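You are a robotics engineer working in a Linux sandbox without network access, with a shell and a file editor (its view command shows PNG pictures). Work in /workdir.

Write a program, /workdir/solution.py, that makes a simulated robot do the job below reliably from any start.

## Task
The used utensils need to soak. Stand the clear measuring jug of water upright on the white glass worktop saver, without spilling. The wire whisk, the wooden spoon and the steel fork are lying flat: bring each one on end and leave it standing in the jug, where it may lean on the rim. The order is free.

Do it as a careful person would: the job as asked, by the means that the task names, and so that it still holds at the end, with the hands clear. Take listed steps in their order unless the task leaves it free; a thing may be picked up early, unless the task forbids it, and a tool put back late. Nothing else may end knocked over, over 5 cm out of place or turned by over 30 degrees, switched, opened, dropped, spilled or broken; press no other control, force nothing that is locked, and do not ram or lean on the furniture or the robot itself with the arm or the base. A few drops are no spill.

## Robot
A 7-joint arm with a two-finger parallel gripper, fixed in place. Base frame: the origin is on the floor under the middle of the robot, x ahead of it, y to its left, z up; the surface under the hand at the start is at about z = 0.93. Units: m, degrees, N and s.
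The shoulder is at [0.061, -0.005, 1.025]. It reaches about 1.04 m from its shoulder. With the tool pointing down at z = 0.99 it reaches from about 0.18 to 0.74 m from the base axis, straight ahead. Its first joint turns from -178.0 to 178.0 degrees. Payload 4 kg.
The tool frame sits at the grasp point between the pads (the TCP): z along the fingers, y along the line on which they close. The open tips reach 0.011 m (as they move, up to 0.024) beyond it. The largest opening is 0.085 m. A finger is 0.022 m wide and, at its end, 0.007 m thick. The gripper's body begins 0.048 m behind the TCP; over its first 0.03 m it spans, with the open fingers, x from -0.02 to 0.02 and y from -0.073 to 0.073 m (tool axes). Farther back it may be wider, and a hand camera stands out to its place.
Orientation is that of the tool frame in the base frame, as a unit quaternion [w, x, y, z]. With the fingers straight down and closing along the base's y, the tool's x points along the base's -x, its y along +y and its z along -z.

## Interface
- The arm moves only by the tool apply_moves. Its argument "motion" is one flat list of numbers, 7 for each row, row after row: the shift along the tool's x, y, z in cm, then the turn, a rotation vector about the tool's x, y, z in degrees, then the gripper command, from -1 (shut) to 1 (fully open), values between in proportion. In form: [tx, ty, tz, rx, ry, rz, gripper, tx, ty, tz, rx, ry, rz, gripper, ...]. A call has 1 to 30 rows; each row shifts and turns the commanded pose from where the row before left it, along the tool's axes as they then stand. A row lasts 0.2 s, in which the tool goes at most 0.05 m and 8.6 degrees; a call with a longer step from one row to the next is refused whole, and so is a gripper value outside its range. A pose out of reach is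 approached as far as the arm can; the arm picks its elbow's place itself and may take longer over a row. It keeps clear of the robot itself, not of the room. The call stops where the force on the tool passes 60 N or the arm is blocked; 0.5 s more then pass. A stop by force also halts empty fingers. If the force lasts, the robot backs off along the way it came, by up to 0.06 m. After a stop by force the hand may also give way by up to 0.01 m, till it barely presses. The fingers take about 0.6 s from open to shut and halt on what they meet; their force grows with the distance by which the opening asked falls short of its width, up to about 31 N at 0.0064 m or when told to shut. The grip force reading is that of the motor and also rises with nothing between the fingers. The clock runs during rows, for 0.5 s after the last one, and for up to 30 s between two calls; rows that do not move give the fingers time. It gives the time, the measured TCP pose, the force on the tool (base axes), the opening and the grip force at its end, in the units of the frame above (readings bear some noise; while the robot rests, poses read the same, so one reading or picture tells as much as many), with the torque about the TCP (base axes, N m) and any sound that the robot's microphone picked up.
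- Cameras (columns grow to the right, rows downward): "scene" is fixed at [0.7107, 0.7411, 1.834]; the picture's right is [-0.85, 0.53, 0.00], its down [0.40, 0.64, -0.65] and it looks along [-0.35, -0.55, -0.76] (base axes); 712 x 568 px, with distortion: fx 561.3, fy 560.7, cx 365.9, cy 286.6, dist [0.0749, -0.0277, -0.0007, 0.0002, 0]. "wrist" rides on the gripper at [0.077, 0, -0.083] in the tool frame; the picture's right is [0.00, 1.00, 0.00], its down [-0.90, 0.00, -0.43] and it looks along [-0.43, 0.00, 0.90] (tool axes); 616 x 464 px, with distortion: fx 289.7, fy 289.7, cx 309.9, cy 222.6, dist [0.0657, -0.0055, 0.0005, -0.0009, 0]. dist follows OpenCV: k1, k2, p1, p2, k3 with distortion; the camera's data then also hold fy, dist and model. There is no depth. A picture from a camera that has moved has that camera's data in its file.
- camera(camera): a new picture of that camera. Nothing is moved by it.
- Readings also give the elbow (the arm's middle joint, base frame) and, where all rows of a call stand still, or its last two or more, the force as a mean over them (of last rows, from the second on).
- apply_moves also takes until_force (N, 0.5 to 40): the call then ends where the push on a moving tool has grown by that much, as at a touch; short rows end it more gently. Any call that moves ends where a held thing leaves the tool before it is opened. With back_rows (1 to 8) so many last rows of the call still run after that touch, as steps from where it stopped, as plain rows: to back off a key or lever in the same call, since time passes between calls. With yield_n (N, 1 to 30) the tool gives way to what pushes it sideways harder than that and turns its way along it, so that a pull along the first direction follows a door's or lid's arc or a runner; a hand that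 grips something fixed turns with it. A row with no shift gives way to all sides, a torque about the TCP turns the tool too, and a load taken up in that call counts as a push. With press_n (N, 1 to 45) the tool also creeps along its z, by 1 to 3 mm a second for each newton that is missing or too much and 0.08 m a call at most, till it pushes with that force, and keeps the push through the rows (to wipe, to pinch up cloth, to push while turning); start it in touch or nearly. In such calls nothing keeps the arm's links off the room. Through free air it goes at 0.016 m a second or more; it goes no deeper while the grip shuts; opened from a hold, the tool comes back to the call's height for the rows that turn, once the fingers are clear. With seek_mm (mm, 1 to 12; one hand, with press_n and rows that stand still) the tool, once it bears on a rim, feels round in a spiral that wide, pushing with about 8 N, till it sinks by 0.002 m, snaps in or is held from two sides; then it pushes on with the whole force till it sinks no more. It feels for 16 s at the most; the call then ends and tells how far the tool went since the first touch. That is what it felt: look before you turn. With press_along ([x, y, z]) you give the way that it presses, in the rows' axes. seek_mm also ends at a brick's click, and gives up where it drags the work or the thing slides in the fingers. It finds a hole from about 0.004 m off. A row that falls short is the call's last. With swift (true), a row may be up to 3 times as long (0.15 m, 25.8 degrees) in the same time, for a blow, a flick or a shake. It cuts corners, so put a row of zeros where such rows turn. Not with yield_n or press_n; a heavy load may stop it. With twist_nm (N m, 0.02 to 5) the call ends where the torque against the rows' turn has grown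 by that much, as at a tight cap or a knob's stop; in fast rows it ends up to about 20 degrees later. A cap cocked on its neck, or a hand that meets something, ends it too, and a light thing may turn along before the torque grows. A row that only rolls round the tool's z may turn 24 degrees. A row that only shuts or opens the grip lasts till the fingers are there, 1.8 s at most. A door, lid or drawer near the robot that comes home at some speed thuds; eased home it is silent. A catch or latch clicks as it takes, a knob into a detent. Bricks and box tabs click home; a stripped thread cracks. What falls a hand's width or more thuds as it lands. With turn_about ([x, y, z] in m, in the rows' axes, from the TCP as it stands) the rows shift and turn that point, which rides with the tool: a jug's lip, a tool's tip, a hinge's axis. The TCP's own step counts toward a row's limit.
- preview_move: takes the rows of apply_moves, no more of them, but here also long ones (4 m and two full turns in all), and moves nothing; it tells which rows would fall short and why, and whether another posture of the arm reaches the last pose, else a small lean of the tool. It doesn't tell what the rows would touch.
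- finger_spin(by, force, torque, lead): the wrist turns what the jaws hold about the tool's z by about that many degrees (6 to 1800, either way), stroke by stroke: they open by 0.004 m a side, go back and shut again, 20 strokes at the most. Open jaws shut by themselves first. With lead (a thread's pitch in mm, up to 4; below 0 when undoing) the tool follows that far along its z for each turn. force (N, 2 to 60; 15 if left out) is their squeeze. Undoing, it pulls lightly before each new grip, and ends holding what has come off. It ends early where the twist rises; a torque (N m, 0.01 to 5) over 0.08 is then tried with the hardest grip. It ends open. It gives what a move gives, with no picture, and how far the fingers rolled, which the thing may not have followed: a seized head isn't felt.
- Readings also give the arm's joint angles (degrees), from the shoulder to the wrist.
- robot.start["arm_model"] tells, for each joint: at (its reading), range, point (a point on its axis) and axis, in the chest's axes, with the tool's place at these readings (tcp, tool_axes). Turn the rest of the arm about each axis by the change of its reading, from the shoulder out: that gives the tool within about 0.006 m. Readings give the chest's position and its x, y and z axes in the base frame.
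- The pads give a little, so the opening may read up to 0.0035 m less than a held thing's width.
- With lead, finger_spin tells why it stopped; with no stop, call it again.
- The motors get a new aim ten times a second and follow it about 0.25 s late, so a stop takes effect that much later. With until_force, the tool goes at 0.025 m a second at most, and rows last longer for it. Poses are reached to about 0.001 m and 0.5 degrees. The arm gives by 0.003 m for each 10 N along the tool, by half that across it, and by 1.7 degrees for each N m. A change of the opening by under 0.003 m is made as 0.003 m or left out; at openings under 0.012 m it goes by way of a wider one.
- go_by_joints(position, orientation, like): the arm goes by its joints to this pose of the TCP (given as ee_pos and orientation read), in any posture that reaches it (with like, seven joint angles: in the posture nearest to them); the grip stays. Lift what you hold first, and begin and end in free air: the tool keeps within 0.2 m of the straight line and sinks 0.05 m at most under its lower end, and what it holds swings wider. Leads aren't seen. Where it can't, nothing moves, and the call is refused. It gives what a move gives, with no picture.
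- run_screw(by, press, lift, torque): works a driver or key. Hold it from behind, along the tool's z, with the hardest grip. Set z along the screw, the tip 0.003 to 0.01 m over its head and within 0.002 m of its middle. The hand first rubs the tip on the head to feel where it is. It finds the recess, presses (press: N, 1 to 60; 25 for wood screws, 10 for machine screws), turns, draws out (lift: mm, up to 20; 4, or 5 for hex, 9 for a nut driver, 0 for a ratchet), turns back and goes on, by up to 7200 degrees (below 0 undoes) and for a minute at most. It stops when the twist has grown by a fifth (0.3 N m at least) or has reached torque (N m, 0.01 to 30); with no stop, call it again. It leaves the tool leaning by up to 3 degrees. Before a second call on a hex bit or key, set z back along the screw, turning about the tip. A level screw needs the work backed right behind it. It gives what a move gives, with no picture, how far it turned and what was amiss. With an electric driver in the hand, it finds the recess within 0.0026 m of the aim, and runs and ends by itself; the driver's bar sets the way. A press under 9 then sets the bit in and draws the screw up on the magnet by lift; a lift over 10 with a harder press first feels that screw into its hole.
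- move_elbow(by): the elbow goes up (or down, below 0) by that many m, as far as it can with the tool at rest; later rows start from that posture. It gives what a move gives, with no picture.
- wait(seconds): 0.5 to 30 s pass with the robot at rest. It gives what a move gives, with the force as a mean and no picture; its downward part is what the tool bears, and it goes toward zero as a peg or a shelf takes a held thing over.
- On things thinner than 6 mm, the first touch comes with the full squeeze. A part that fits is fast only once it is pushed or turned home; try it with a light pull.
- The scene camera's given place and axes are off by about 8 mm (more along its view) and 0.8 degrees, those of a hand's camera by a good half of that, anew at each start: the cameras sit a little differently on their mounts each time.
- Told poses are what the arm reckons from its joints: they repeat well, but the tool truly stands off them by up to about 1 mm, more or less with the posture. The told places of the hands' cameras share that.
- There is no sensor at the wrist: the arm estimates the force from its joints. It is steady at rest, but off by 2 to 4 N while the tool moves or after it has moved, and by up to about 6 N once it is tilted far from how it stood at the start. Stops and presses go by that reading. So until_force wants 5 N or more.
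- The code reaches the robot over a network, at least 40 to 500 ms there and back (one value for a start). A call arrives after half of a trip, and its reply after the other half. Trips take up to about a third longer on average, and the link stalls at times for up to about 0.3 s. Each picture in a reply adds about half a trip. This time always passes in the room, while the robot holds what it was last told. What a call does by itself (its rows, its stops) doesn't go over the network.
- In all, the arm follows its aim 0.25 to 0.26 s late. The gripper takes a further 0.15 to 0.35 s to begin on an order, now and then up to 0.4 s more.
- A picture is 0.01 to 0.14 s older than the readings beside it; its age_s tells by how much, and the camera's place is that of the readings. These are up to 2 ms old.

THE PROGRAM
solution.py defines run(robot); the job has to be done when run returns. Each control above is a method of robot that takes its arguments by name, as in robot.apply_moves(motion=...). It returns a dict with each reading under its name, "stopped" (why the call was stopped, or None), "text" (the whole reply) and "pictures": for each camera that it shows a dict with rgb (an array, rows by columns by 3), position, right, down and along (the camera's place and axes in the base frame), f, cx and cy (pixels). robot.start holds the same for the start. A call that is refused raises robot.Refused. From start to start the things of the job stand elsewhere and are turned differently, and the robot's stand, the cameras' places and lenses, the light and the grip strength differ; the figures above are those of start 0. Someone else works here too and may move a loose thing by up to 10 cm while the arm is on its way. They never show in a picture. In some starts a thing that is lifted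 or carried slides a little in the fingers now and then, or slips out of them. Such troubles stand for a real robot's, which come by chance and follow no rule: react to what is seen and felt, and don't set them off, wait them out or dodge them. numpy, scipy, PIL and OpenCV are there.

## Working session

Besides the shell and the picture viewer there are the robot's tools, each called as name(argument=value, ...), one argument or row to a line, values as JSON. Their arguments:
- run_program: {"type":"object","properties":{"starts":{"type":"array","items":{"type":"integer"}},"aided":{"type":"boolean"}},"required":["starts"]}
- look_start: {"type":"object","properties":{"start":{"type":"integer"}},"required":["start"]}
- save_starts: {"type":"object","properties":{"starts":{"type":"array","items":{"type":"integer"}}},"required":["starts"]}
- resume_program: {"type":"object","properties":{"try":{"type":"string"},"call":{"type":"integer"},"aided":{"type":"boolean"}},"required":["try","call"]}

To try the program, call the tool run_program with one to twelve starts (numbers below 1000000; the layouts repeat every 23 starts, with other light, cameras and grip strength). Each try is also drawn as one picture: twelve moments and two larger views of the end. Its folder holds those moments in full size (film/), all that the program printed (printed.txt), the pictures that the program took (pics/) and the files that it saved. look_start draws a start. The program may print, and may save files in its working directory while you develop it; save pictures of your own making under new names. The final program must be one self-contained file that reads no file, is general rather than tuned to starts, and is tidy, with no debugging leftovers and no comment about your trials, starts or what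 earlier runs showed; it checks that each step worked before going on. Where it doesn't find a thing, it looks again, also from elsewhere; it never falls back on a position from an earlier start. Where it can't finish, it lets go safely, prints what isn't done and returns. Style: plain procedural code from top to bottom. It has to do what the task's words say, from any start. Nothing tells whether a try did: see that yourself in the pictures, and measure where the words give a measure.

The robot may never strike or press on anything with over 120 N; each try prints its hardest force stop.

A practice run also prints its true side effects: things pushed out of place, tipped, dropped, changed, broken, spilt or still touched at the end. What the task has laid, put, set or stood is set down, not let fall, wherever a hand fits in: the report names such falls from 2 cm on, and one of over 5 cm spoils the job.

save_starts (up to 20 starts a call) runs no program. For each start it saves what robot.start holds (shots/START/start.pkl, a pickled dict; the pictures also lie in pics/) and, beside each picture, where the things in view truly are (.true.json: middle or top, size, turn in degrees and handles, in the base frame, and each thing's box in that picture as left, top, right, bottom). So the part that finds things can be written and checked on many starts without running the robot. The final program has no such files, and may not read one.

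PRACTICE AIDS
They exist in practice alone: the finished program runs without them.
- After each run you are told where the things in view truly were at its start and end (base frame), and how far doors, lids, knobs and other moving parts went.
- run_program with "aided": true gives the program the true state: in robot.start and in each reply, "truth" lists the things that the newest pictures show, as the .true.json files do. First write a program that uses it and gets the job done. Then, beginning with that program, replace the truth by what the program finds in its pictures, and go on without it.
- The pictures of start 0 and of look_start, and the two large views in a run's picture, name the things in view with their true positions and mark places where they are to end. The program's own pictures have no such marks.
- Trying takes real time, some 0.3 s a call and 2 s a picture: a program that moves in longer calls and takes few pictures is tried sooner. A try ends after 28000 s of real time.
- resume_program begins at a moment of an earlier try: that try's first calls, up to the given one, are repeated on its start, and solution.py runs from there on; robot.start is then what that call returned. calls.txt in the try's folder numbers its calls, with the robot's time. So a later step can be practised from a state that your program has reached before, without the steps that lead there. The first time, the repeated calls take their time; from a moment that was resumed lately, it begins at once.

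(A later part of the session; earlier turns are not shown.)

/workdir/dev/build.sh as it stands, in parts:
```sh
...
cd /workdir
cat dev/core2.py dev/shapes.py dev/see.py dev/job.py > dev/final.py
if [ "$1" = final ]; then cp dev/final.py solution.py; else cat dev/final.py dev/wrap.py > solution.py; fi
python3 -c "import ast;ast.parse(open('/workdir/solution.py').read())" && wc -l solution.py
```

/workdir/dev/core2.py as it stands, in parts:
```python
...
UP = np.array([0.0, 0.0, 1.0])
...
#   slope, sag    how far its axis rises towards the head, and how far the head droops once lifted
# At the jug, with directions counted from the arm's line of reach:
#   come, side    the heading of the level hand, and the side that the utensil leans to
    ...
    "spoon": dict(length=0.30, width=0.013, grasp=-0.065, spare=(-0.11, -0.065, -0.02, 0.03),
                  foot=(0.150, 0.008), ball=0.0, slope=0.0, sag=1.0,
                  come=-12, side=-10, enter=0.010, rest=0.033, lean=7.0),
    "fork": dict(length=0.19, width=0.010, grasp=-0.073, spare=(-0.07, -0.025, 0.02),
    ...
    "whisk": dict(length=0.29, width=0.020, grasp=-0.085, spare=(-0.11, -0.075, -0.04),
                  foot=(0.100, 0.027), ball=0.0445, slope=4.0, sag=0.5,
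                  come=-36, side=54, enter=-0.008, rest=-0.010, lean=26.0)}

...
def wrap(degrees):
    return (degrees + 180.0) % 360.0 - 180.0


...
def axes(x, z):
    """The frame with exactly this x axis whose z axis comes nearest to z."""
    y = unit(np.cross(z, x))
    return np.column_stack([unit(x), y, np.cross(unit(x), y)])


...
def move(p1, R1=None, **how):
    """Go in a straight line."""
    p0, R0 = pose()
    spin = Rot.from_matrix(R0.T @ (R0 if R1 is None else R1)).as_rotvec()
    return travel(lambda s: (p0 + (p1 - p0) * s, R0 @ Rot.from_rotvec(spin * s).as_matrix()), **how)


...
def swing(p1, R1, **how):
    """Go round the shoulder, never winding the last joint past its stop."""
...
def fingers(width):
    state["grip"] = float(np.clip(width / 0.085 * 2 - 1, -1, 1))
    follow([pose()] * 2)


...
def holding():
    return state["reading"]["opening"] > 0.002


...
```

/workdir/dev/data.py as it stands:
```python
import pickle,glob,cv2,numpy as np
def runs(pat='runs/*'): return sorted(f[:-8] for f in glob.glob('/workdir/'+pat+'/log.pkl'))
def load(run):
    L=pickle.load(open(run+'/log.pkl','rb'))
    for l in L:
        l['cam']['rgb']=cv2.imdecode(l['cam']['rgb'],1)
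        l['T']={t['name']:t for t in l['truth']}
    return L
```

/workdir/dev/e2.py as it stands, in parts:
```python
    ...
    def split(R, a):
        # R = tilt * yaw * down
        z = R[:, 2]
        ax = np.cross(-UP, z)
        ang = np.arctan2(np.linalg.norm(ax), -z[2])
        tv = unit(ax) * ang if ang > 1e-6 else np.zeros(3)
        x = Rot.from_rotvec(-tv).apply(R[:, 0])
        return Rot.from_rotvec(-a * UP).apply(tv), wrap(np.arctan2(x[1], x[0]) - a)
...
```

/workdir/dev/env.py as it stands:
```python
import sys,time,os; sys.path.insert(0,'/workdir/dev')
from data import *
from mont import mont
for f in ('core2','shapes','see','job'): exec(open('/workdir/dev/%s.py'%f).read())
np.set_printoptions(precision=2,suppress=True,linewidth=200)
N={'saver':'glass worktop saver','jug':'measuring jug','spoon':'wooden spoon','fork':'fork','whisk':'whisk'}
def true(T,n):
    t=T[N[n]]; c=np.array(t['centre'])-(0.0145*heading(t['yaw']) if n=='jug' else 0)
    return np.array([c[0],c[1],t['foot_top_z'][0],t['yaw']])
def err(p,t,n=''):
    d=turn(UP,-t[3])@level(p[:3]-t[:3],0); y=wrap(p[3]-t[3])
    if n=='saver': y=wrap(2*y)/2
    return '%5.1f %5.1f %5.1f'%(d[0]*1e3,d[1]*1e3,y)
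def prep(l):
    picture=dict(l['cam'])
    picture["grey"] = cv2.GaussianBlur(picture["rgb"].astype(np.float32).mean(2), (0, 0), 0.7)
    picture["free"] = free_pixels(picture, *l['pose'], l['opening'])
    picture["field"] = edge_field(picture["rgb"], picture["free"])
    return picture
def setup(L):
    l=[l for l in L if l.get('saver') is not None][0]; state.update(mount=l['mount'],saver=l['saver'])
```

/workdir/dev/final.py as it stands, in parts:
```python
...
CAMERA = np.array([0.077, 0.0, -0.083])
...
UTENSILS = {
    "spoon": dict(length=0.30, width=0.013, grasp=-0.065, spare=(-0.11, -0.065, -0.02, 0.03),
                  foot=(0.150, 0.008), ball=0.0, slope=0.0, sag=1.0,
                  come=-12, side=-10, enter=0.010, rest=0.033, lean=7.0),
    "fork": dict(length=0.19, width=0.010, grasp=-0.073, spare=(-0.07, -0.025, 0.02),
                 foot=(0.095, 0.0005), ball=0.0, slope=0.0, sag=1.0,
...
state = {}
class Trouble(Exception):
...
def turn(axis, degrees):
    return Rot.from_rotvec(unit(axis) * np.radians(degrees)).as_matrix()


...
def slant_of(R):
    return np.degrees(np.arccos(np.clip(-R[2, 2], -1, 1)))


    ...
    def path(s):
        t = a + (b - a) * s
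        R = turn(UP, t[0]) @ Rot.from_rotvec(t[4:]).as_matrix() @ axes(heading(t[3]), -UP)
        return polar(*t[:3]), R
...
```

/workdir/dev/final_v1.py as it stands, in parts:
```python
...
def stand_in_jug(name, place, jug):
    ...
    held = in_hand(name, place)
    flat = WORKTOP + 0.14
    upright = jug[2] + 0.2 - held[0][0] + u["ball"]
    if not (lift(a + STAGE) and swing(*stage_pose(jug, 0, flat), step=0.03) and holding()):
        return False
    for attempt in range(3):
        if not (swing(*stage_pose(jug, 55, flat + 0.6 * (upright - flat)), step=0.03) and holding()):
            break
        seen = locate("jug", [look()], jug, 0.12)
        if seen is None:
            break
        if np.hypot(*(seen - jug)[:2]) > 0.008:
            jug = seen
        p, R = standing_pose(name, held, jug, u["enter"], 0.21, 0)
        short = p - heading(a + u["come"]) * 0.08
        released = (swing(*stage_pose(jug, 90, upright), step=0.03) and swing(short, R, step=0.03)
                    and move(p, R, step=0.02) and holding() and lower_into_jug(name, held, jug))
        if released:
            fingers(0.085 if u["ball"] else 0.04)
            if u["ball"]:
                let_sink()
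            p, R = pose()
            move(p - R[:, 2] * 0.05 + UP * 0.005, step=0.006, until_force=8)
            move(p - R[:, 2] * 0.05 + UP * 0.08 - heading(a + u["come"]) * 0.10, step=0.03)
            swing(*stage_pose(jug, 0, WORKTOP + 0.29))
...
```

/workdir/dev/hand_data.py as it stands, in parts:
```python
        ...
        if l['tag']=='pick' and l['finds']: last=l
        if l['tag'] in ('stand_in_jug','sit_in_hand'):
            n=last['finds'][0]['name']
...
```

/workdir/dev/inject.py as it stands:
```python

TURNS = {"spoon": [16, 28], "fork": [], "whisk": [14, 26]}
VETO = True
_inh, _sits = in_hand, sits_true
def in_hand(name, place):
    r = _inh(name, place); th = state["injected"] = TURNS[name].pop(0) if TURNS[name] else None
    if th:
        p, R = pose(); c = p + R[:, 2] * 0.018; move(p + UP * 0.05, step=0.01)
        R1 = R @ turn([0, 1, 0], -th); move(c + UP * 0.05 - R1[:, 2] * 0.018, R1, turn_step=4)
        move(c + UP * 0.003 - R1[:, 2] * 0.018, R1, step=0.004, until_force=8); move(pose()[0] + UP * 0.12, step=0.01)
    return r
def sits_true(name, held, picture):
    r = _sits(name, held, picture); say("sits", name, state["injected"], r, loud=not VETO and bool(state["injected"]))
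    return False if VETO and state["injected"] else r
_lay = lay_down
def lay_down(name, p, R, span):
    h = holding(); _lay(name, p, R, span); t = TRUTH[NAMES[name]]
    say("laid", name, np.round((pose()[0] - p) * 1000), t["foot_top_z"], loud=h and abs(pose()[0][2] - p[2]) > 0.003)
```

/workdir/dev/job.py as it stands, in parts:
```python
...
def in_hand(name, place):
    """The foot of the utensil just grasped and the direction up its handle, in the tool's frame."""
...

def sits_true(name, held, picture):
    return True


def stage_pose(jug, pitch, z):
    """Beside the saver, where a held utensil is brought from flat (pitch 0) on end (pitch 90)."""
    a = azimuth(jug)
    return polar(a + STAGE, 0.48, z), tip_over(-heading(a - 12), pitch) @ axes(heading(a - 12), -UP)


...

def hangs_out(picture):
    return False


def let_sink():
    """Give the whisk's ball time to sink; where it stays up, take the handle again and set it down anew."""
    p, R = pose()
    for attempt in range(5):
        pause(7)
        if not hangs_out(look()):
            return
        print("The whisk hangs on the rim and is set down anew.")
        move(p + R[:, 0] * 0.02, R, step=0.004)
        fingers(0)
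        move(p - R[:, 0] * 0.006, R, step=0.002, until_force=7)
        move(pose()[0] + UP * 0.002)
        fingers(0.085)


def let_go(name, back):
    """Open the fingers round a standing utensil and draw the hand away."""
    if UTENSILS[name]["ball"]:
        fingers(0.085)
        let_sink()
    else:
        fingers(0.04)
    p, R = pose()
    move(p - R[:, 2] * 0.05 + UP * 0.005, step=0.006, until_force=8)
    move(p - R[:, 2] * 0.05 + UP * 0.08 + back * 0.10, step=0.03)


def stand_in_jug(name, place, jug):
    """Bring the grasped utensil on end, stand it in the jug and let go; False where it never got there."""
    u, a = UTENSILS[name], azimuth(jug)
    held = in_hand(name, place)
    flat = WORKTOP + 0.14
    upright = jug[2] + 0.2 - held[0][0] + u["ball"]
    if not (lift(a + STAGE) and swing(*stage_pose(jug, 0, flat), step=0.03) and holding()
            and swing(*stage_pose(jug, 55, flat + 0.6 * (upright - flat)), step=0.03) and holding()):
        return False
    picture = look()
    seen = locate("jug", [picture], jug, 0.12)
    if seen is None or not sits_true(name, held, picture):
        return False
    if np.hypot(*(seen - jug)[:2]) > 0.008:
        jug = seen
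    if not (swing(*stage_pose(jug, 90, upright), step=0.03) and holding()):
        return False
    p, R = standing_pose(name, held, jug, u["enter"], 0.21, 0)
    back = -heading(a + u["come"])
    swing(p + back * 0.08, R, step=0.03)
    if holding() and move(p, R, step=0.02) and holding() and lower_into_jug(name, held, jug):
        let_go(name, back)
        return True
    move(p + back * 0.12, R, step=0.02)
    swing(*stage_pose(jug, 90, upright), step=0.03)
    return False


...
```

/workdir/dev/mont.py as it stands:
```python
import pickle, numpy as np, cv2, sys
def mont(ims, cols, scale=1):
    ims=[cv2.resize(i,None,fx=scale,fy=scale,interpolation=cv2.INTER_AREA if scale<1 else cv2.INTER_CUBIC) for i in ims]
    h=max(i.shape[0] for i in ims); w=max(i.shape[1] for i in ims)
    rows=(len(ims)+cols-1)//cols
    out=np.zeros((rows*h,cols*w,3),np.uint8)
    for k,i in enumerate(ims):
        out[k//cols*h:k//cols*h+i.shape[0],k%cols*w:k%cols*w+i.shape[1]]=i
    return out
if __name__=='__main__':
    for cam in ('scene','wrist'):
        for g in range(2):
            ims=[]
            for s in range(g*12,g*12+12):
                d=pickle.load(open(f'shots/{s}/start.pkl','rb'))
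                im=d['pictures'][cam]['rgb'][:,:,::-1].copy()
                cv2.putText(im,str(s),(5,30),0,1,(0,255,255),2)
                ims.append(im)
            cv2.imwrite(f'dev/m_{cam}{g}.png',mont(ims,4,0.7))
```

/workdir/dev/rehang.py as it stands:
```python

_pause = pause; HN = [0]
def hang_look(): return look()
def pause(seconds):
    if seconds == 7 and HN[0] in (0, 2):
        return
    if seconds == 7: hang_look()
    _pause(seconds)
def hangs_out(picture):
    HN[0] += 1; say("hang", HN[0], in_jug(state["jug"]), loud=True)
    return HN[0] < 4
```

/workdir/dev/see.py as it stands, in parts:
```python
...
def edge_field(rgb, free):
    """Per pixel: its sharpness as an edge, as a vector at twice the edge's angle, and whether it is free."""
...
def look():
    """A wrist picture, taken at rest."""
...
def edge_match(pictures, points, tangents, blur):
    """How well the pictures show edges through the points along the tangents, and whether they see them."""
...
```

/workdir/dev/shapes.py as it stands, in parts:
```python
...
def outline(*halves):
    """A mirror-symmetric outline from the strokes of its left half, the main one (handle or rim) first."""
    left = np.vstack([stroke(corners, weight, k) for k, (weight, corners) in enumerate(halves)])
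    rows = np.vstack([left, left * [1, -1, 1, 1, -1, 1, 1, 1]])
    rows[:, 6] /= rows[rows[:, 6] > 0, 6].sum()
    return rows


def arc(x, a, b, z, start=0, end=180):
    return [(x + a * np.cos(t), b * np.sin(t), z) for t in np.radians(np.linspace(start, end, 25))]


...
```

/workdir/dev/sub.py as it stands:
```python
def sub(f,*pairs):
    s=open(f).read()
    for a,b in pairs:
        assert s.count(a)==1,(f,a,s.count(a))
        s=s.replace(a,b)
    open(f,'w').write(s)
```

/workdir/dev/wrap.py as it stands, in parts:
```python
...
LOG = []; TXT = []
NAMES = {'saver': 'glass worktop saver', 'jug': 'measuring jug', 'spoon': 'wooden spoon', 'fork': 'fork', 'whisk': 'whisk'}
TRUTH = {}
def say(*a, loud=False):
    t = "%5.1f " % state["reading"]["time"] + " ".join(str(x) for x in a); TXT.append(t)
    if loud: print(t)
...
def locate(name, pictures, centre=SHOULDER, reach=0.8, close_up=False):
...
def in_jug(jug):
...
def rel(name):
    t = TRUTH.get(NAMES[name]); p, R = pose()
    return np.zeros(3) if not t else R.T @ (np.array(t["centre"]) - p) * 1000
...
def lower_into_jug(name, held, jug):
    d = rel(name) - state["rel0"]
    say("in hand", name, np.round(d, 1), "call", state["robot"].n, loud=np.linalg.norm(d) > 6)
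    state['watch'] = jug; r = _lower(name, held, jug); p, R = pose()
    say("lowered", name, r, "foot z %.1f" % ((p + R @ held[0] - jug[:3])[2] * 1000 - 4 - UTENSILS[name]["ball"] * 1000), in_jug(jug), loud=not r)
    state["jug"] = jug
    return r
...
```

```bash
cd /workdir && python3 - <<'E'
import sys; sys.path.insert(0,'dev')
from sub import sub
open('dev/shapes.py','a').write('''

def ring(x, r, start, end):
    return [(x, r * np.sin(t), r * np.cos(t)) for t in np.radians(np.linspace(start, end, 13))]


# Handles seen from close by: x from the foot up the handle's axis, z towards the camera.
HANDLES = {
    "spoon": outline(
        (6, [(0.15, 0.006, -0.0025), (0.293, 0.0063, -0.0025)]),
        (2, arc(0.293, 0.0065, 0.0063, -0.0025, 0, 90))),
    "fork": outline(
        (5, [(0.06, 0.005, 0.004), (0.125, 0.0045, 0.011), (0.19, 0.0043, 0.0025)]),
        (2, [(0.19, 0, 0.0025), (0.19, 0.005, 0.0025)])),
    "whisk": outline(
        (4, [(0.128, 0.0088, 0), (0.16, 0.0098, 0), (0.226, 0.0102, 0)]),
        (1, ring(0.23, 0.01, 90, 180)),
        (1, ring(0.2295, 0.008, 0, 90)),
        (2, ring(0.1212, 0.009, 0, 80)))}
''')
open('dev/see.py','a').write('''

def find_handle(name, held, pivot, spread):
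    """Look how a utensil near the fingers has shifted and turned about a pivot since it was held so.

    Gives its foot and axis in the tool's frame, and how well its outline fits there.
    """
    rows, (p, R), picture = HANDLES[name], pose(), look()
    picture["field"] = edge_field(picture["rgb"], np.ones_like(picture["free"]))
    random = np.random.default_rng(0)
    best = np.zeros((1, 6))
    for scale in (1, 0.5, 0.25, 0.12, 0.06, 0.03):
        trials = random.choice(best, 3000) + random.normal(0, scale, (3000, 6))
        shift, spin = np.hsplit(trials * spread, 2)
        turns = Rot.from_rotvec(spin, degrees=True)
        feet, along = pivot + shift + turns.apply(held[0] - pivot), turns.apply(held[1])
        across = np.cross(CAMERA - feet, along)
        across /= np.linalg.norm(across, axis=1, keepdims=True)
        frames = np.stack([along, across, np.cross(along, across)], 1) @ R.T
        match = edge_match([picture], (p + feet @ R.T)[:, None] + rows[:, :3] @ frames, rows[:, 3:6] @ frames,
                           0.0004 + 0.0006 * scale)[0]
        scores = np.tanh(1.2 * match) @ rows[:, 6] - 0.025 * np.abs(trials).sum(1)
        best = trials[np.argsort(-scores)[:60]]
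    return feet[np.argmax(scores)], along[np.argmax(scores)], scores.max()
''')
E
cat > dev/t35.py <<'E'
exec(open('/workdir/dev/env.py').read())
import pickle
from multiprocessing import Pool
D=pickle.load(open('/workdir/dev/hand.pkl','rb'))
def one(d):
    global look,pose
    state.update(mount=d['mount'],saver=d['saver']); n=d['name']; u=UTENSILS[n]
    pose=lambda: d['grasp']; sg=u['sag']; u['sag']=1e-9; held=in_hand(n,d['place']); u['sag']=sg
    pose=lambda: d['l']['pose']; look=lambda: prep(d['l'])
    foot,ax,sc=find_handle(n,held,np.array([0,0,0.014]),np.array([0.008,0.001,0.002,0,14,0.4]))
    ang=lambda v: np.degrees(np.arctan2(-v[2],v[0]))
    est=ang(ax)-ang(held[1])
    c0=d['c0']; Rt=turn([0,1,0],d['th']); tf=c0+d['dc']+Rt@(held[0]-c0)
    return n,d['id'],d['th'],est,(foot-tf)*1e3,sc,(tf-held[0])*1e3,(foot-held[0])*1e3,d['l']['tag'],slant_of(d['l']['pose'][1])
if __name__=='__main__':
    t=time.time(); one(D[0]); print(time.time()-t)
    Rz=Pool(8).map(one,D)
    for r in Rz:
        if abs(r[2]-r[3])>3.5 or r[2]>6 or abs(r[4][2])>12: print(*r[:2],'%.0f true %.0f est %.0f'%(r[9],r[2],r[3]),r[4].round(0),'%.2f'%r[5],r[7].round(0))
    for n in UTENSILS:
      for pitch in (55,90):
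        X=[r for r in Rz if r[0]==n and abs(r[9]-pitch)<5]
        if not X: continue
        e=np.array([r[4] for r in X]); print(n,pitch,len(X),'med',np.median(e,0),'p90',np.percentile(np.abs(e),90,axis=0),'dth',np.median([r[3]-r[2] for r in X]).round(1),np.sort([r[5] for r in X])[[0,1,2,-1]])
E
nproc; OMP_NUM_THREADS=1 python3 dev/t35.py
```

```text
2
0.22930264472961426
spoon 033_16#15 55 true 4 est 0 [  0.   1. -13.] 0.85 [0. 1. 1.]
spoon 034_46#15 55 true 1 est -3 [  2.  -0. -14.] 0.86 [  0.   0. -10.]
fork 034_50#26 55 true -0 est 8 [ 3.  1. 23.] 0.79 [ 2.  2. 22.]
spoon 038_109#15 55 true 0 est -3 [  1.   1. -12.] 0.82 [  1.   1. -11.]
fork 038_109#22 55 true 0 est 6 [ 2.  0. 17.] 0.82 [ 1.  1. 18.]
spoon 039_112#19 55 true 7 est 6 [-2.  0. -3.] 0.79 [ 2.  0. 21.]
whisk 039_112#33 55 true 21 est 24 [ 5. -1.  2.] 0.44 [14. -1. 78.]
whisk 039_112#34 55 true 16 est 19 [ 3. -2.  3.] 0.49 [ 4. -2. 61.]
whisk 039_112#35 55 true 10 est 11 [ 1. -1. -0.] 0.57 [-14.  -1.  34.]
spoon 039_113#15 55 true 1 est -4 [  0.  -0. -15.] 0.79 [  2.  -0. -13.]
spoon 039_114#15 55 true 64 est 0 [-113.   -0. -216.] 0.13 [-2.  0.  1.]
fork 039_114#22 55 true 8 est 6 [ 1.  0. -4.] 0.89 [ 3.  0. 18.]
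spoon 039_116#15 55 true 10 est 2 [ -3.   1. -35.] 0.78 [-0.  1.  9.]
fork 039_116#26 55 true 7 est 16 [12.  1. 27.] 0.77 [12.  0. 46.]
fork 039_121#26 55 true -0 est 3 [-1.  1. 11.] 0.81 [ 0.  1. 10.]
fork 040_103#54 55 true 9 est 14 [ 7.  0. 13.] 0.78 [ 5. -0. 40.]
spoon 040_111#19 55 true 1 est -2 [ -0.   1. -13.] 0.80 [ 1.  1. -9.]
spoon 040_111#32 55 true 1 est -4 [  0.   1. -18.] 0.80 [  0.   1. -14.]
whisk 040_111#115 55 true 7 est 7 [-0.  1.  0.] 0.68 [-0.  1. 23.]
spoon 040_122#22 55 true 0 est -3 [ -1.   0. -12.] 0.83 [  0.   0. -10.]
spoon 041_103#15 55 true 15 est 16 [ 1. -0.  1.] 0.78 [ 8. -0. 57.]
spoon 041_103#22 55 true 24 est 21 [-4. -0. -7.] 0.72 [13. -0. 77.]
spoon 041_111#15 55 true 12 est 11 [-2.  0. -4.] 0.74 [ 3.  1. 41.]
fork 041_111#39 55 true 6 est 6 [-2.  1. -2.] 0.87 [ 0.  1. 17.]
whisk 041_111#53 55 true 26 est 26 [ 0.  1. -2.] 0.48 [14.  1. 81.]
spoon 041_113#15 55 true 15 est 14 [-1.  1. -1.] 0.69 [ 6.  0. 52.]
spoon 041_113#22 55 true 24 est 23 [-2.  1. -2.] 0.68 [16.  1. 83.]
whisk 041_113#43 55 true 10 est 10 [0. 0. 1.] 0.58 [ 3. -0. 33.]
whisk 041_113#50 55 true 21 est 20 [-0.  1. -1.] 0.51 [ 8.  0. 65.]
spoon 041_122#15 55 true 11 est 8 [ -4.   1. -10.] 0.81 [ 1.  0. 30.]
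spoon 55 53 med [-0.63  0.72 -4.11] p90 [ 1.99  1.3  13.22] dth -1.1 [0.13 0.68 0.69 0.86]
fork 55 46 med [-0.97  0.26 -1.73] p90 [2.64 1.31 9.11] dth -0.6 [0.72 0.73 0.77 0.9 ]
whisk 55 51 med [-0.14  0.    0.45] p90 [1.69 2.13 3.32] dth 0.3 [0.44 0.48 0.49 0.78]
```

```bash
cd /workdir && cat > dev/t36.py <<'E'
exec(open('/workdir/dev/env.py').read())
held=(np.array([-0.185,0,-0.0035]),np.array([np.cos(.06),0,np.sin(.06)]))
ims=[]
for run in runs('runs/'+(sys.argv[1] if len(sys.argv)>1 else '041')+'*'):
    L=load(run); setup(L)
    for k,l in enumerate(L):
        if l['tag'] in ('let_sink','hang_look') or (l['tag']=='find_handle' and l['opening']>0.05):
            t=l['T'].get('whisk'); p,R=l['pose']; pose=lambda: l['pose']; look=lambda: prep(l)
            c=R.T@(np.array(t['centre'])-p)
            foot,ax,sc=find_handle('whisk',held,np.array([-0.077,0,0.003]),np.array([0.02,0.008,0.008,0,9,12]))
            print(run[-12:],k,'centre',(c*1e3).round(0),'est',((foot+ax*0.1)*1e3).round(0),'sc %.2f'%sc,'rise %.0f'%((R@(foot-held[0]))[2]*1e3),'lean %.0f'%np.degrees(np.arccos((R@ax)[2])))
E
python3 dev/t36.py
```

```text
041_start103 74 centre [-102.   -9.    7.] est [-104.   -6.    2.] sc 0.46 rise -14 lean 32
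041_start103 75 centre [-97.  -9.   5.] est [-94.  -6.   1.] sc 0.57 rise -7 lean 30
041_start103 76 centre [-97.  -9.   5.] est [-94.  -6.   1.] sc 0.56 rise -7 lean 31
041_start103 77 centre [-102.   -9.    7.] est [-99.  -6.   4.] sc 0.58 rise -12 lean 31
041_start103 78 centre [-95.  -9.   7.] est [-85.  -8.   3.] sc 0.54 rise 5 lean 35
041_start103 79 centre [-101.   -9.    7.] est [-100.   -6.    4.] sc 0.48 rise -12 lean 30
041_start111 61 centre [-97.  -6.  -4.] est [-80.  -5.  -9.] sc 0.56 rise 8 lean 33
041_start111 62 centre [-66.  -6.   2.] est [-64.  -6.   6.] sc 0.40 rise 34 lean 43
041_start111 63 centre [-66.  -6.   2.] est [-65.  -8.   7.] sc 0.41 rise 30 lean 41
041_start111 64 centre [-56.  -3.  19.] est [-112.    3.    5.] sc 0.31 rise -21 lean 29
041_start111 65 centre [-56.  -3.  19.] est [-97.   3.   6.] sc 0.31 rise -6 lean 29
041_start111 66 centre [-56.  -3.  19.] est [-83.   1. -12.] sc 0.33 rise 4 lean 29
041_start113 58 centre [-95.  -4.  -2.] est [-93.  -6.   4.] sc 0.58 rise -7 lean 31
041_start113 59 centre [-91.   1.  12.] est [-89.  -2.  15.] sc 0.49 rise 3 lean 34
041_start113 60 centre [-91.   1.  12.] est [-90.  -2.  17.] sc 0.50 rise 1 lean 32
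041_start113 61 centre [-91.  -1.  12.] est [-90.  -4.  17.] sc 0.52 rise -0 lean 32
041_start113 62 centre [-92.  -0.  11.] est [-89.  -3.  11.] sc 0.49 rise 3 lean 34
041_start113 63 centre [-92.  -0.  11.] est [-79.  -4.   9.] sc 0.48 rise 10 lean 33
041_start122 56 centre [-95.  -3.  -2.] est [-95.  -6.   4.] sc 0.60 rise -8 lean 30
041_start122 57 centre [-98.  -3.   2.] est [-80.  -4.  -4.] sc 0.57 rise 8 lean 32
041_start122 58 centre [-98.  -3.   2.] est [-101.   -4.    8.] sc 0.50 rise -11 lean 31
041_start122 59 centre [-91.   1.  14.] est [-92.  -1.  17.] sc 0.53 rise 1 lean 33
041_start122 60 centre [-92.   1.  12.] est [-95.  -1.  14.] sc 0.50 rise -1 lean 34
041_start122 61 centre [-92.   0.  12.] est [-91.  -0.  12.] sc 0.52 rise 3 lean 34
```

```bash
cd /workdir && python3 - <<'E'
import sys; sys.path.insert(0,'dev')
from sub import sub
sub('dev/see.py',("(1, 0.5, 0.25, 0.12, 0.06, 0.03)","(1, 0.6, 0.35, 0.2, 0.12, 0.07, 0.04)"),("random.choice(best, 3000) + random.normal(0, scale, (3000, 6))","random.choice(best, 15000) + random.normal(0, scale, (15000, 6))"),("[:60]]","[:200]]"),("0.025 * np.abs","0.02 * np.abs"))
sub('dev/t36.py',("[0.02,0.008,0.008,0,9,12]","[0.025,0.008,0.01,0,10,14]"))
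E
time python3 dev/t36.py
```

```text
041_start103 74 centre [-102.   -9.    7.] est [-98.  -6.   3.] sc 0.56 rise -10 lean 30
041_start103 75 centre [-97.  -9.   5.] est [-94.  -7.   1.] sc 0.59 rise -7 lean 30
041_start103 76 centre [-97.  -9.   5.] est [-94.  -6.   1.] sc 0.60 rise -7 lean 30
041_start103 77 centre [-102.   -9.    7.] est [-98.  -7.   3.] sc 0.60 rise -11 lean 30
041_start103 78 centre [-95.  -9.   7.] est [-84.  -7.   3.] sc 0.57 rise 7 lean 36
041_start103 79 centre [-101.   -9.    7.] est [-98.  -6.   3.] sc 0.60 rise -10 lean 30
041_start111 61 centre [-97.  -6.  -4.] est [-97.  -7.   3.] sc 0.65 rise -10 lean 30
041_start111 62 centre [-66.  -6.   2.] est [-68.  -7.  11.] sc 0.55 rise 29 lean 42
041_start111 63 centre [-66.  -6.   2.] est [-68.  -8.  11.] sc 0.55 rise 28 lean 42
041_start111 64 centre [-56.  -3.  19.] est [-83.   1. -14.] sc 0.37 rise 4 lean 29
041_start111 65 centre [-56.  -3.  19.] est [-59.   5.  21.] sc 0.40 rise 18 lean 9
041_start111 66 centre [-56.  -3.  19.] est [-78.   6. -13.] sc 0.36 rise 12 lean 30
041_start113 58 centre [-95.  -4.  -2.] est [-93.  -7.   4.] sc 0.59 rise -7 lean 30
041_start113 59 centre [-91.   1.  12.] est [-92.  -3.  21.] sc 0.55 rise -5 lean 29
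041_start113 60 centre [-91.   1.  12.] est [-92.  -2.  21.] sc 0.57 rise -3 lean 30
041_start113 61 centre [-91.  -1.  12.] est [-92.  -4.  21.] sc 0.56 rise -4 lean 30
041_start113 62 centre [-92.  -0.  11.] est [-93.  -5.  21.] sc 0.56 rise -6 lean 29
041_start113 63 centre [-92.  -0.  11.] est [-92.  -4.  17.] sc 0.57 rise -4 lean 30
041_start122 56 centre [-95.  -3.  -2.] est [-96.  -5.   3.] sc 0.62 rise -8 lean 31
041_start122 57 centre [-98.  -3.   2.] est [-80.  -4.  -6.] sc 0.64 rise 10 lean 34
041_start122 58 centre [-98.  -3.   2.] est [-80.  -4.  -5.] sc 0.63 rise 9 lean 33
041_start122 59 centre [-91.   1.  14.] est [-90.  -0.  13.] sc 0.56 rise 3 lean 34
041_start122 60 centre [-92.   1.  12.] est [-91.  -1.  12.] sc 0.56 rise 1 lean 33
041_start122 61 centre [-92.   0.  12.] est [-91.  -1.  13.] sc 0.57 rise 1 lean 33
real	0m24.943s
user	0m41.287s
sys	0m1.333s
```

```bash
cd /workdir && python3 - <<'E'
import sys; sys.path.insert(0,'dev')
from sub import sub
s=open('dev/job.py').read()
a=s.index('def hangs_out'); b=s.index('def let_go')
s=s[:a]+'''def let_sink(held):
    """Give the whisk's ball time to sink; where it is seen to stay up, take the handle again and set it down anew."""
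    p, R = pose()
    for attempt in range(4):
        pause(7)
        move(p, R, step=0.005)
        foot, axis, fit = find_handle("whisk", held, held[0] + held[1] * 0.11, [0.025, 0.008, 0.01, 0, 10, 14])
        if fit < 0.42 or slant_of(-R @ axes(axis, UP)[:, ::-1]) < 38:
            return
        print("The whisk hangs on the rim and is set down anew.")
        move(p + R @ [0.02, 0, 0.022], R, step=0.004, until_force=8)
        fingers(0)
        move(p + R @ [-0.014, 0, 0.022], R, step=0.002, until_force=7)
        move(pose()[0] + UP * 0.002)
        fingers(0.085)


'''+s[b:]
s=s.replace("slant_of(-R @ axes(axis, UP)[:, ::-1]) < 38","R[2] @ axis > np.cos(np.radians(38))")
open('dev/job.py','w').write(s)
sub('dev/job.py',
('''def sits_true(name, held, picture):
    return True
''','''def seat_in_hand(name, held):
    """Look whether the utensil has slid or turned in the fingers: how it is held now, or None if too far off."""
    foot, axis, fit = find_handle(name, held, [0, 0, 0.014], [0.008, 0.001, 0.002, 0, 14, 0.4])
    slide, _, droop = foot - held[0]
    if fit < 0.4 or droop > 0.05 or slide > 0.012:
        return None
    return (foot, axis) if droop > UTENSILS[name]["play"] or slide < -0.008 else held
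'''),
("def let_go(name, back):","def let_go(name, held, back):"),
("let_sink()\n    else","let_sink(held)\n    else"),
("let_go(name, back)\n        return","let_go(name, held, back)\n        return"),
('''    picture = look()
    seen = locate("jug", [picture], jug, 0.12)
    if seen is None or not sits_true(name, held, picture):
        return False
    if np.hypot(*(seen - jug)[:2]) > 0.008:
        jug = seen
    if not (swing(*stage_pose(jug, 90, upright), step=0.03) and holding()):
        return False
''','''    seen = locate("jug", [look()], jug, 0.12)
    if seen is None:
        return False
    if np.hypot(*(seen - jug)[:2]) > 0.008:
        jug = seen
    held = seat_in_hand(name, held) if swing(*stage_pose(jug, 90, upright), step=0.03) else None
    if held is None or not holding():
        return False
'''))
sub('dev/core2.py',
("slope=0.0, sag=1.0,\n                  come=-12","slope=0.0, sag=1.0, play=0.01,\n                  come=-12"),
("slope=0.0, sag=1.0,\n                 come=-60","slope=0.0, sag=1.0, play=0.025,\n                 come=-60"),
("sag=0.5,\n","sag=0.5, play=0.01,\n"),
("# At the jug, with","#   play          how far the foot may be seen to droop beyond that before the aim is changed\n# At the jug, with"))
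open('dev/wrap.py','a').write('''
_find = find_handle
def find_handle(name, held, pivot, spread):
    r = _find(name, held, pivot, spread); d = (r[0] - held[0]) * 1000; lean = np.degrees(np.arccos(pose()[1][2] @ r[1]))
    if state["reading"]["opening"] < 0.05:
        t = rel(name) - state["rel0"]; say("seat", name, "#%d" % (len(LOG) - 1), "foot", np.round(d), "fit %.2f" % r[2], "true centre", np.round(t), loud=r[2] < 0.5 or abs(d[2]) > 10 or np.linalg.norm(t) > 6)
    else: say("hang", "fit %.2f lean %.0f" % (r[2], lean), in_jug(state["jug"]).split("|")[-1], loud=r[2] < 0.5 or lean > 35 or state.get("loud", False))
    return r
''')
sub('dev/wrap.py',('''say("in hand", name, np.round(d, 1), "call", state["robot"].n, loud=np.linalg.norm(d) > 6)''','''say("in hand", name, np.round(d, 1), "call", state["robot"].n)'''))
open('dev/inject.py','w').write('''
TURNS = {"spoon": [28, 12], "fork": [], "whisk": [26, 13]}
_inh = in_hand
def in_hand(name, place):
    r = _inh(name, place); th = state["injected"] = TURNS[name].pop(0) if TURNS[name] else None
    if th:
        p, R = pose(); c = p + R[:, 2] * 0.018; move(p + UP * 0.05, step=0.01)
        R1 = R @ turn([0, 1, 0], -th); move(c + UP * 0.05 - R1[:, 2] * 0.018, R1, turn_step=4)
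        move(c + UP * 0.003 - R1[:, 2] * 0.018, R1, step=0.004, until_force=8); move(pose()[0] + UP * 0.12, step=0.01)
    return r
_lay = lay_down
def lay_down(name, p, R, span):
    h = holding(); _lay(name, p, R, span); t = TRUTH[NAMES[name]]
    say("laid", name, np.round((pose()[0] - p) * 1000), t["foot_top_z"], loud=h and abs(pose()[0][2] - p[2]) > 0.003)
''')
open('dev/rehang.py','w').write('''
state["loud"] = True
_sink = let_sink
def let_sink(held):
    _sink(held)
''')
sub('dev/hand_data.py',("if l['tag'] in ('stand_in_jug','sit_in_hand'):","if l['tag']=='stand_in_jug' and run.split('/')[-1]<'042' or l['tag']=='find_handle' and l['opening']<0.05:"))
E
dev/build.sh && cat dev/inject.py dev/rehang.py >> solution.py
```

```text
1093 solution.py
```

run_program(
  starts=[103,113,112,114],
  aided=true,
)

```text
start 103: the program ran to its end; ended at 641 s after 289 calls; force stops 0; side effects: none; picture: runs/042_start103/film.png
truly, at the start (base frame, m): measuring jug middle [0.416, -0.139, 1.002], turned -71.0 degrees; glass worktop saver middle [0.718, -0.225, 0.933], turned -179.0 degrees; whisk middle [0.449, 0.079, 0.957], turned -178.0 degrees; wooden spoon middle [0.508, 0.265, 0.938], turned -14.0 degrees; fork middle [0.384, 0.575, 0.935], turned 2.0 degrees
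truly, at the end (base frame, m): measuring jug middle [0.716, -0.212, 1.009], turned 36.0 degrees; glass worktop saver middle [0.718, -0.225, 0.933], turned -179.0 degrees; whisk middle [0.73, -0.208, 1.067], turned -151.0 degrees; wooden spoon middle [0.748, -0.245, 1.089], turned 150.0 degrees; fork middle [0.697, -0.175, 1.036], turned -79.0 degrees
truly, parts that move: upper microwave door turns from 0 (shut) to 100 (open) degrees: 0 at the start, 0 to 0 on the way, 0 at the end; upper microwave power dial turns from 0 (shut) to 180 (open) degrees: 180 at the start, 180 to 180 on the way, 180 at the end; lower microwave door turns from 0 (shut) to 100 (open) degrees: 0 at the start, 0 to 0 on the way, 0 at the end; lower microwave power dial turns from 0 (shut) to 180 (open) degrees: 180 at the start, 180 to 180 on the way, 180 at the end; blind slat turns from -2 (shut) to 62 (open) degrees: 0 at the start, 0 to 0 on the way, 0 at the end; blind slat turns from -2 (shut) to 62 (open) degrees: 0 at the start, 0 to 0 on the way, 0 at the end; blind slat turns from -2 (shut) to 62 (open) degrees: 0 at the start, 0 to 0 on the way, 0 at the end; blind slat turns from -2 (shut) to 62 (open) degrees: 0 at the start, 0 to 0 on the way, 0 at the end
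131.3 < pick spoon False [0.446 0.281 0.989] open 0.0847
The spoon could not be gripped where seen.
197.7 seat spoon #20 foot [12. -1. 69.] fit 0.59 true centre [ 3.  0. 22.]
197.7 < stand_in_jug spoon False [0.524 0.118 1.351] open 0.0116
The spoon is laid down for a new grip.
303.9 seat spoon #28 foot [ 5. -0. 40.] fit 0.66 true centre [ 2.  1. 14.]
365.1 locate whisk survey #32 0.75 next 0.39 err -12.9 4.3 -3.9 
403.9 seat fork #36 foot [ 5. -1. 29.] fit 0.66 true centre [-1.  1. 11.]
459.9 locate whisk survey #40 0.73 next 0.41 err -12.5 4.7 -3.6 
497.5 seat whisk #44 foot [ 4. -0. 58.] fit 0.56 true centre [ 1. -1. 27.]
497.5 < stand_in_jug whisk False [0.526 0.118 1.366] open 0.0197
The whisk is laid down for a new grip.
513.0 laid whisk [-19.  14. 133.] [0.897, 0.997]
538.0 locate whisk survey #48 0.71 next 0.39 err -5.4 -7.5 5.4 
576.3 seat whisk #52 foot [ 0.  1. 24.] fit 0.50 true centre [0. 2. 9.]
609.9 hang fit 0.67 lean 31  wh r26 a51 z-14..275 L35
Done: the jug is on the saver with all three utensils in it.
635.1 END  | sp r46 a-11 z3..302 L8 | fo r48 a122 z4..194 | wh r26 a51 z-14..275 L35

start 113: the program ran to its end; ended at 872 s after 340 calls; force stops 0; side effects: none; picture: runs/042_start113/film.png
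truly, at the start (base frame, m): measuring jug middle [0.127, -0.354, 1.002], turned 121.0 degrees; glass worktop saver middle [0.384, -0.631, 0.933], turned 136.0 degrees; whisk middle [0.392, -0.16, 0.956], turned -43.0 degrees; wooden spoon middle [0.513, -0.104, 0.938], turned -50.0 degrees; fork middle [0.634, 0.039, 0.935], turned -38.0 degrees
truly, at the end (base frame, m): measuring jug middle [0.387, -0.606, 1.009], turned -8.0 degrees; glass worktop saver middle [0.384, -0.631, 0.933], turned 136.0 degrees; whisk middle [0.407, -0.603, 1.065], turned 179.0 degrees; wooden spoon middle [0.389, -0.652, 1.089], turned 110.0 degrees; fork middle [0.4, -0.563, 1.035], turned -122.0 degrees
truly, parts that move: upper microwave door turns from 0 (shut) to 100 (open) degrees: 0 at the start, 0 to 0 on the way, 0 at the end; lower microwave door turns from 0 (shut) to 100 (open) degrees: 0 at the start, 0 to 0 on the way, 0 at the end; blind slat turns from -2 (shut) to 62 (open) degrees: 0 at the start, 0 to 0 on the way, 0 at the end; blind slat turns from -2 (shut) to 62 (open) degrees: 0 at the start, 0 to 0 on the way, 0 at the end; blind slat turns from -2 (shut) to 62 (open) degrees: 0 at the start, 0 to 0 on the way, 0 at the end; blind slat turns from -2 (shut) to 62 (open) degrees: 0 at the start, 0 to 0 on the way, 0 at the end; blind slat turns from -2 (shut) to 62 (open) degrees: 0 at the start, 0 to 0 on the way, 0 at the end; blind slat turns from -2 (shut) to 62 (open) degrees: 0 at the start, 0 to 0 on the way, 0 at the end
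180.8 seat spoon #16 foot [13.  1. 72.] fit 0.61 true centre [ 4.  1. 24.]
180.8 < stand_in_jug spoon False [ 0.478 -0.236  1.352] open 0.012
The spoon is laid down for a new grip.
297.2 seat spoon #24 foot [ 1.  1. 23.] fit 0.64 true centre [ 1. -0. 11.]
385.1 < pick fork False [0.577 0.085 0.989] open 0.0852
The fork could not be gripped where seen.
448.8 seat fork #36 foot [ 8.  1. 33.] fit 0.61 true centre [1. 0. 0.]
461.8 lowered fork False foot z 209.7  | sp r50 a-7 z3..302 L7 | fo r39 a117 z213..401
466.8 < stand_in_jug fork False [ 0.476 -0.238  1.303] open 0.0089
The fork is laid down for a new grip.
573.4 seat fork #44 foot [ -1.   0. -11.] fit 0.61 true centre [0. 1. 1.]
685.4 seat whisk #52 foot [ 8. -0. 62.] fit 0.46 true centre [ 0. -1. 28.]
685.4 < stand_in_jug whisk False [ 0.477 -0.237  1.366] open 0.0199
The whisk is laid down for a new grip.
801.3 seat whisk #60 foot [ 1.  0. 26.] fit 0.53 true centre [-1.  0. 13.]
837.9 hang fit 0.59 lean 30  wh r34 a68 z-12..268 L32
Done: the jug is on the saver with all three utensils in it.
865.4 END  | sp r48 a-8 z3..302 L7 | fo r51 a121 z3..193 | wh r34 a68 z-12..268 L32

start 112: the program ran to its end; ended at 782 s after 324 calls; force stops 0; side effects: none; picture: runs/042_start112/film.png
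truly, at the start (base frame, m): measuring jug middle [0.366, -0.009, 1.002], turned -105.0 degrees; glass worktop saver middle [0.723, -0.054, 0.933], turned -2.0 degrees; whisk middle [0.449, 0.223, 0.957], turned -3.0 degrees; wooden spoon middle [0.424, 0.35, 0.938], turned 15.0 degrees; fork middle [0.423, 0.494, 0.935], turned -30.0 degrees
truly, at the end (base frame, m): measuring jug middle [0.739, -0.043, 1.009], turned 49.0 degrees; glass worktop saver middle [0.723, -0.054, 0.933], turned -2.0 degrees; whisk middle [0.745, -0.024, 1.064], turned -121.0 degrees; wooden spoon middle [0.778, -0.067, 1.089], turned 168.0 degrees; fork middle [0.71, -0.013, 1.034], turned -66.0 degrees
truly, parts that move: upper microwave door turns from 0 (shut) to 100 (open) degrees: 0 at the start, 0 to 0 on the way, 0 at the end; lower microwave door turns from 0 (shut) to 100 (open) degrees: 0 at the start, 0 to 0 on the way, 0 at the end; lower microwave power dial turns from 0 (shut) to 180 (open) degrees: 180 at the start, 180 to 180 on the way, 180 at the end; lower microwave timer dial turns from 0 (shut) to 300 (open) degrees: 0 at the start, 0 to 0 on the way, 0 at the end; blind slat turns from -2 (shut) to 62 (open) degrees: 0 at the start, 0 to 0 on the way, 0 at the end; blind slat turns from -2 (shut) to 62 (open) degrees: 0 at the start, 0 to 0 on the way, 0 at the end; blind slat turns from -2 (shut) to 62 (open) degrees: 0 at the start, 0 to 0 on the way, 0 at the end; blind slat turns from -2 (shut) to 62 (open) degrees: 0 at the start, 0 to 0 on the way, 0 at the end
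 88.2 < carry_jug  False [0.438 0.024 1.146] open 0.0399
The jug slid or caught on the way.
100.6 locate whisk survey #10 0.36 next 0.35 err -174.1 -235.0 -87.1 NONE
235.6 seat spoon #20 foot [18.  0. 82.] fit 0.54 true centre [ 5. -0. 23.]
235.6 < stand_in_jug spoon False [0.482 0.228 1.351] open 0.0118
The spoon is laid down for a new grip.
240.5 STOP 7: the held thing left the tool; t [0.5   0.367 1.197]
248.3 laid spoon [138.  32. 243.] [0.925, 0.951]
336.6 seat spoon #28 foot [ 1. -1. 17.] fit 0.66 true centre [ 2.  1. 11.]
419.0 < pick fork False [0.36  0.531 0.989] open 0.0847
The fork could not be gripped where seen.
461.3 STOP : the held thing left the tool; th [0.368 0.465 1.018]
462.8 < stand_in_jug fork False [0.368 0.465 1.018] open 0.0
The fork slipped out of the fingers.
522.8 STOP : the held thing left the tool; th [0.391 0.443 1.038]
524.5 < stand_in_jug fork False [0.391 0.443 1.038] open 0.0
The fork slipped out of the fingers.
710.3 seat whisk #60 foot [-2. -2. 28.] fit 0.48 true centre [-3. -0. 14.]
746.4 hang fit 0.62 lean 31  wh r34 a69 z-13..267 L32
Done: the jug is on the saver with all three utensils in it.
775.4 END  | sp r49 a-10 z3..301 L8 | fo r47 a120 z3..191 | wh r34 a69 z-13..267 L32

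start 114: the program ran to its end; ended at 983 s after 424 calls; force stops 0; side effects: none; picture: runs/042_start114/film.png
truly, at the start (base frame, m): measuring jug middle [0.431, 0.031, 1.002], turned -124.0 degrees; glass worktop saver middle [0.718, -0.175, 0.933], turned -179.0 degrees; whisk middle [0.5, 0.2, 0.957], turned 180.0 degrees; wooden spoon middle [0.526, 0.313, 0.938], turned 173.0 degrees; fork middle [0.363, 0.457, 0.935], turned 35.0 degrees; upper microwave door middle [0.564, -0.516, 1.314], turned to 0.0 degrees (shut 0.0, open 100.0)
truly, at the end (base frame, m): measuring jug middle [0.729, -0.163, 1.009], turned 38.0 degrees; glass worktop saver middle [0.718, -0.175, 0.933], turned -179.0 degrees; whisk middle [0.743, -0.146, 1.063], turned -136.0 degrees; wooden spoon middle [0.764, -0.192, 1.088], turned 154.0 degrees; fork middle [0.707, -0.127, 1.035], turned -75.0 degrees
truly, parts that move: upper microwave door turns from 0 (shut) to 100 (open) degrees: 0 at the start, 0 to 0 on the way, 0 at the end; lower microwave door turns from 0 (shut) to 100 (open) degrees: 0 at the start, 0 to 0 on the way, 0 at the end; lower microwave power dial turns from 0 (shut) to 180 (open) degrees: 180 at the start, 180 to 180 on the way, 180 at the end; lower microwave timer dial turns from 0 (shut) to 300 (open) degrees: 0 at the start, 0 to 0 on the way, 0 at the end; blind slat turns from -2 (shut) to 62 (open) degrees: 0 at the start, 0 to 0 on the way, 0 at the end; blind slat turns from -2 (shut) to 62 (open) degrees: 0 at the start, 0 to 0 on the way, 0 at the end; blind slat turns from -2 (shut) to 62 (open) degrees: 0 at the start, 0 to 0 on the way, 0 at the end; blind slat turns from -2 (shut) to 62 (open) degrees: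 0 at the start, 0 to 0 on the way, 0 at the end
37.]
212.6 NOT ARRIVED ['travel', 'move', 'in_hand', 'stand_in_jug'] [-5. -0. 42.] 12.8 [ 25.  64.  -8.  10.  -2. 118. -37.]
213.8 NOT ARRIVED ['travel', 'move', 'in_hand', 'stand_in_jug'] [  -2.   -1. -112.] 0.5 [ 24.  63.  -9.  11.  -2. 118. -37.]
216.5 NOT ARRIVED ['travel', 'swing', 'lift', 'w'] [-32.  69. -22.] 0.4 [ 24.  60.  -9.  13.  -2. 118. -36.]
216.5 < stand_in_jug spoon False [0.586 0.29  1.028] open 0.0124
The spoon is laid down for a new grip.
303.7 NOT ARRIVED ['travel', 'move', 'in_hand', 'stand_in_jug'] [ -1.  -1. -50.] 0.6 [ 25.  61.  -6.  11.  -2. 118. -37.]
306.7 NOT ARRIVED ['travel', 'swing', 'lift', 'w'] [-15.  39.  -2.] 0.2 [ 22.  58.  -6.  14.  -2. 118. -33.]
306.7 < stand_in_jug spoon False [0.603 0.26  1.048] open 0.0121
The spoon is laid down for a new grip.
396.4 seat spoon #32 foot [  0.  -0. -12.] fit 0.60 true centre [-0.  0.  1.]
489.0 STOP : the held thing left the tool; th [0.409 0.333 1.055]
491.3 < stand_in_jug fork False [0.409 0.333 1.055] open 0.0
The fork slipped out of the fingers.
568.0 seat fork #46 foot [10. -0. 50.] fit 0.66 true centre [-4. -0.  9.]
580.8 lowered fork False foot z 209.6  | sp r48 a-8 z3..300 L11 | fo r38 a119 z207..396
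586.0 < stand_in_jug fork False [0.516 0.151 1.304] open 0.0087
The fork is laid down for a new grip.
683.2 seat fork #54 foot [ 6. -0. 18.] fit 0.71 true centre [-0. -0.  4.]
763.5 NOT ARRIVED ['travel', 'move', 'in_hand', 'stand_in_jug'] [-2. -0. -1.] 5.6 [ 16.  59.  -9.  23.   1. 118. -21.]
765.9 NOT ARRIVED ['travel', 'move', 'in_hand', 'stand_in_jug'] [-1. -1. 20.] 3.2 [ 16.  61.  -4.  23.  -4. 117. -19.]
767.1 NOT ARRIVED ['travel', 'move', 'in_hand', 'stand_in_jug'] [   1.   -1. -110.] 1.0 [ 16.  60.  -4.  22.  -5. 118. -20.]
769.7 NOT ARRIVED ['travel', 'swing', 'lift', 'w'] [-15.  17. -43.] 0.7 [ 15.  58.  -6.  25.  -4. 118. -20.]
769.7 < stand_in_jug whisk False [0.585 0.196 1.007] open 0.0205
The whisk is laid down for a new grip.
851.1 NOT ARRIVED ['travel', 'move', 'lift', 'w'] [  8.   3. -20.] 0.0 [ 15.  51. -18.  23.   9. 118. -24.]
851.1 < stand_in_jug whisk False [0.589 0.2   1.082] open 0.0205
851.1 STOP : the held thing left the tool; th [0.518 0.152 1.215]
The whisk slipped out of the fingers.
913.0 seat whisk #74 foot [1. 0. 3.] fit 0.50 true centre [0. 0. 2.]
949.4 hang fit 0.48 lean 31  wh r36 a64 z-16..268 L30
Done: the jug is on the saver with all three utensils in it.
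976.9 END  | sp r48 a-8 z2..300 L11 | fo r48 a120 z3..192 | wh r36 a64 z-16..268 L30
```

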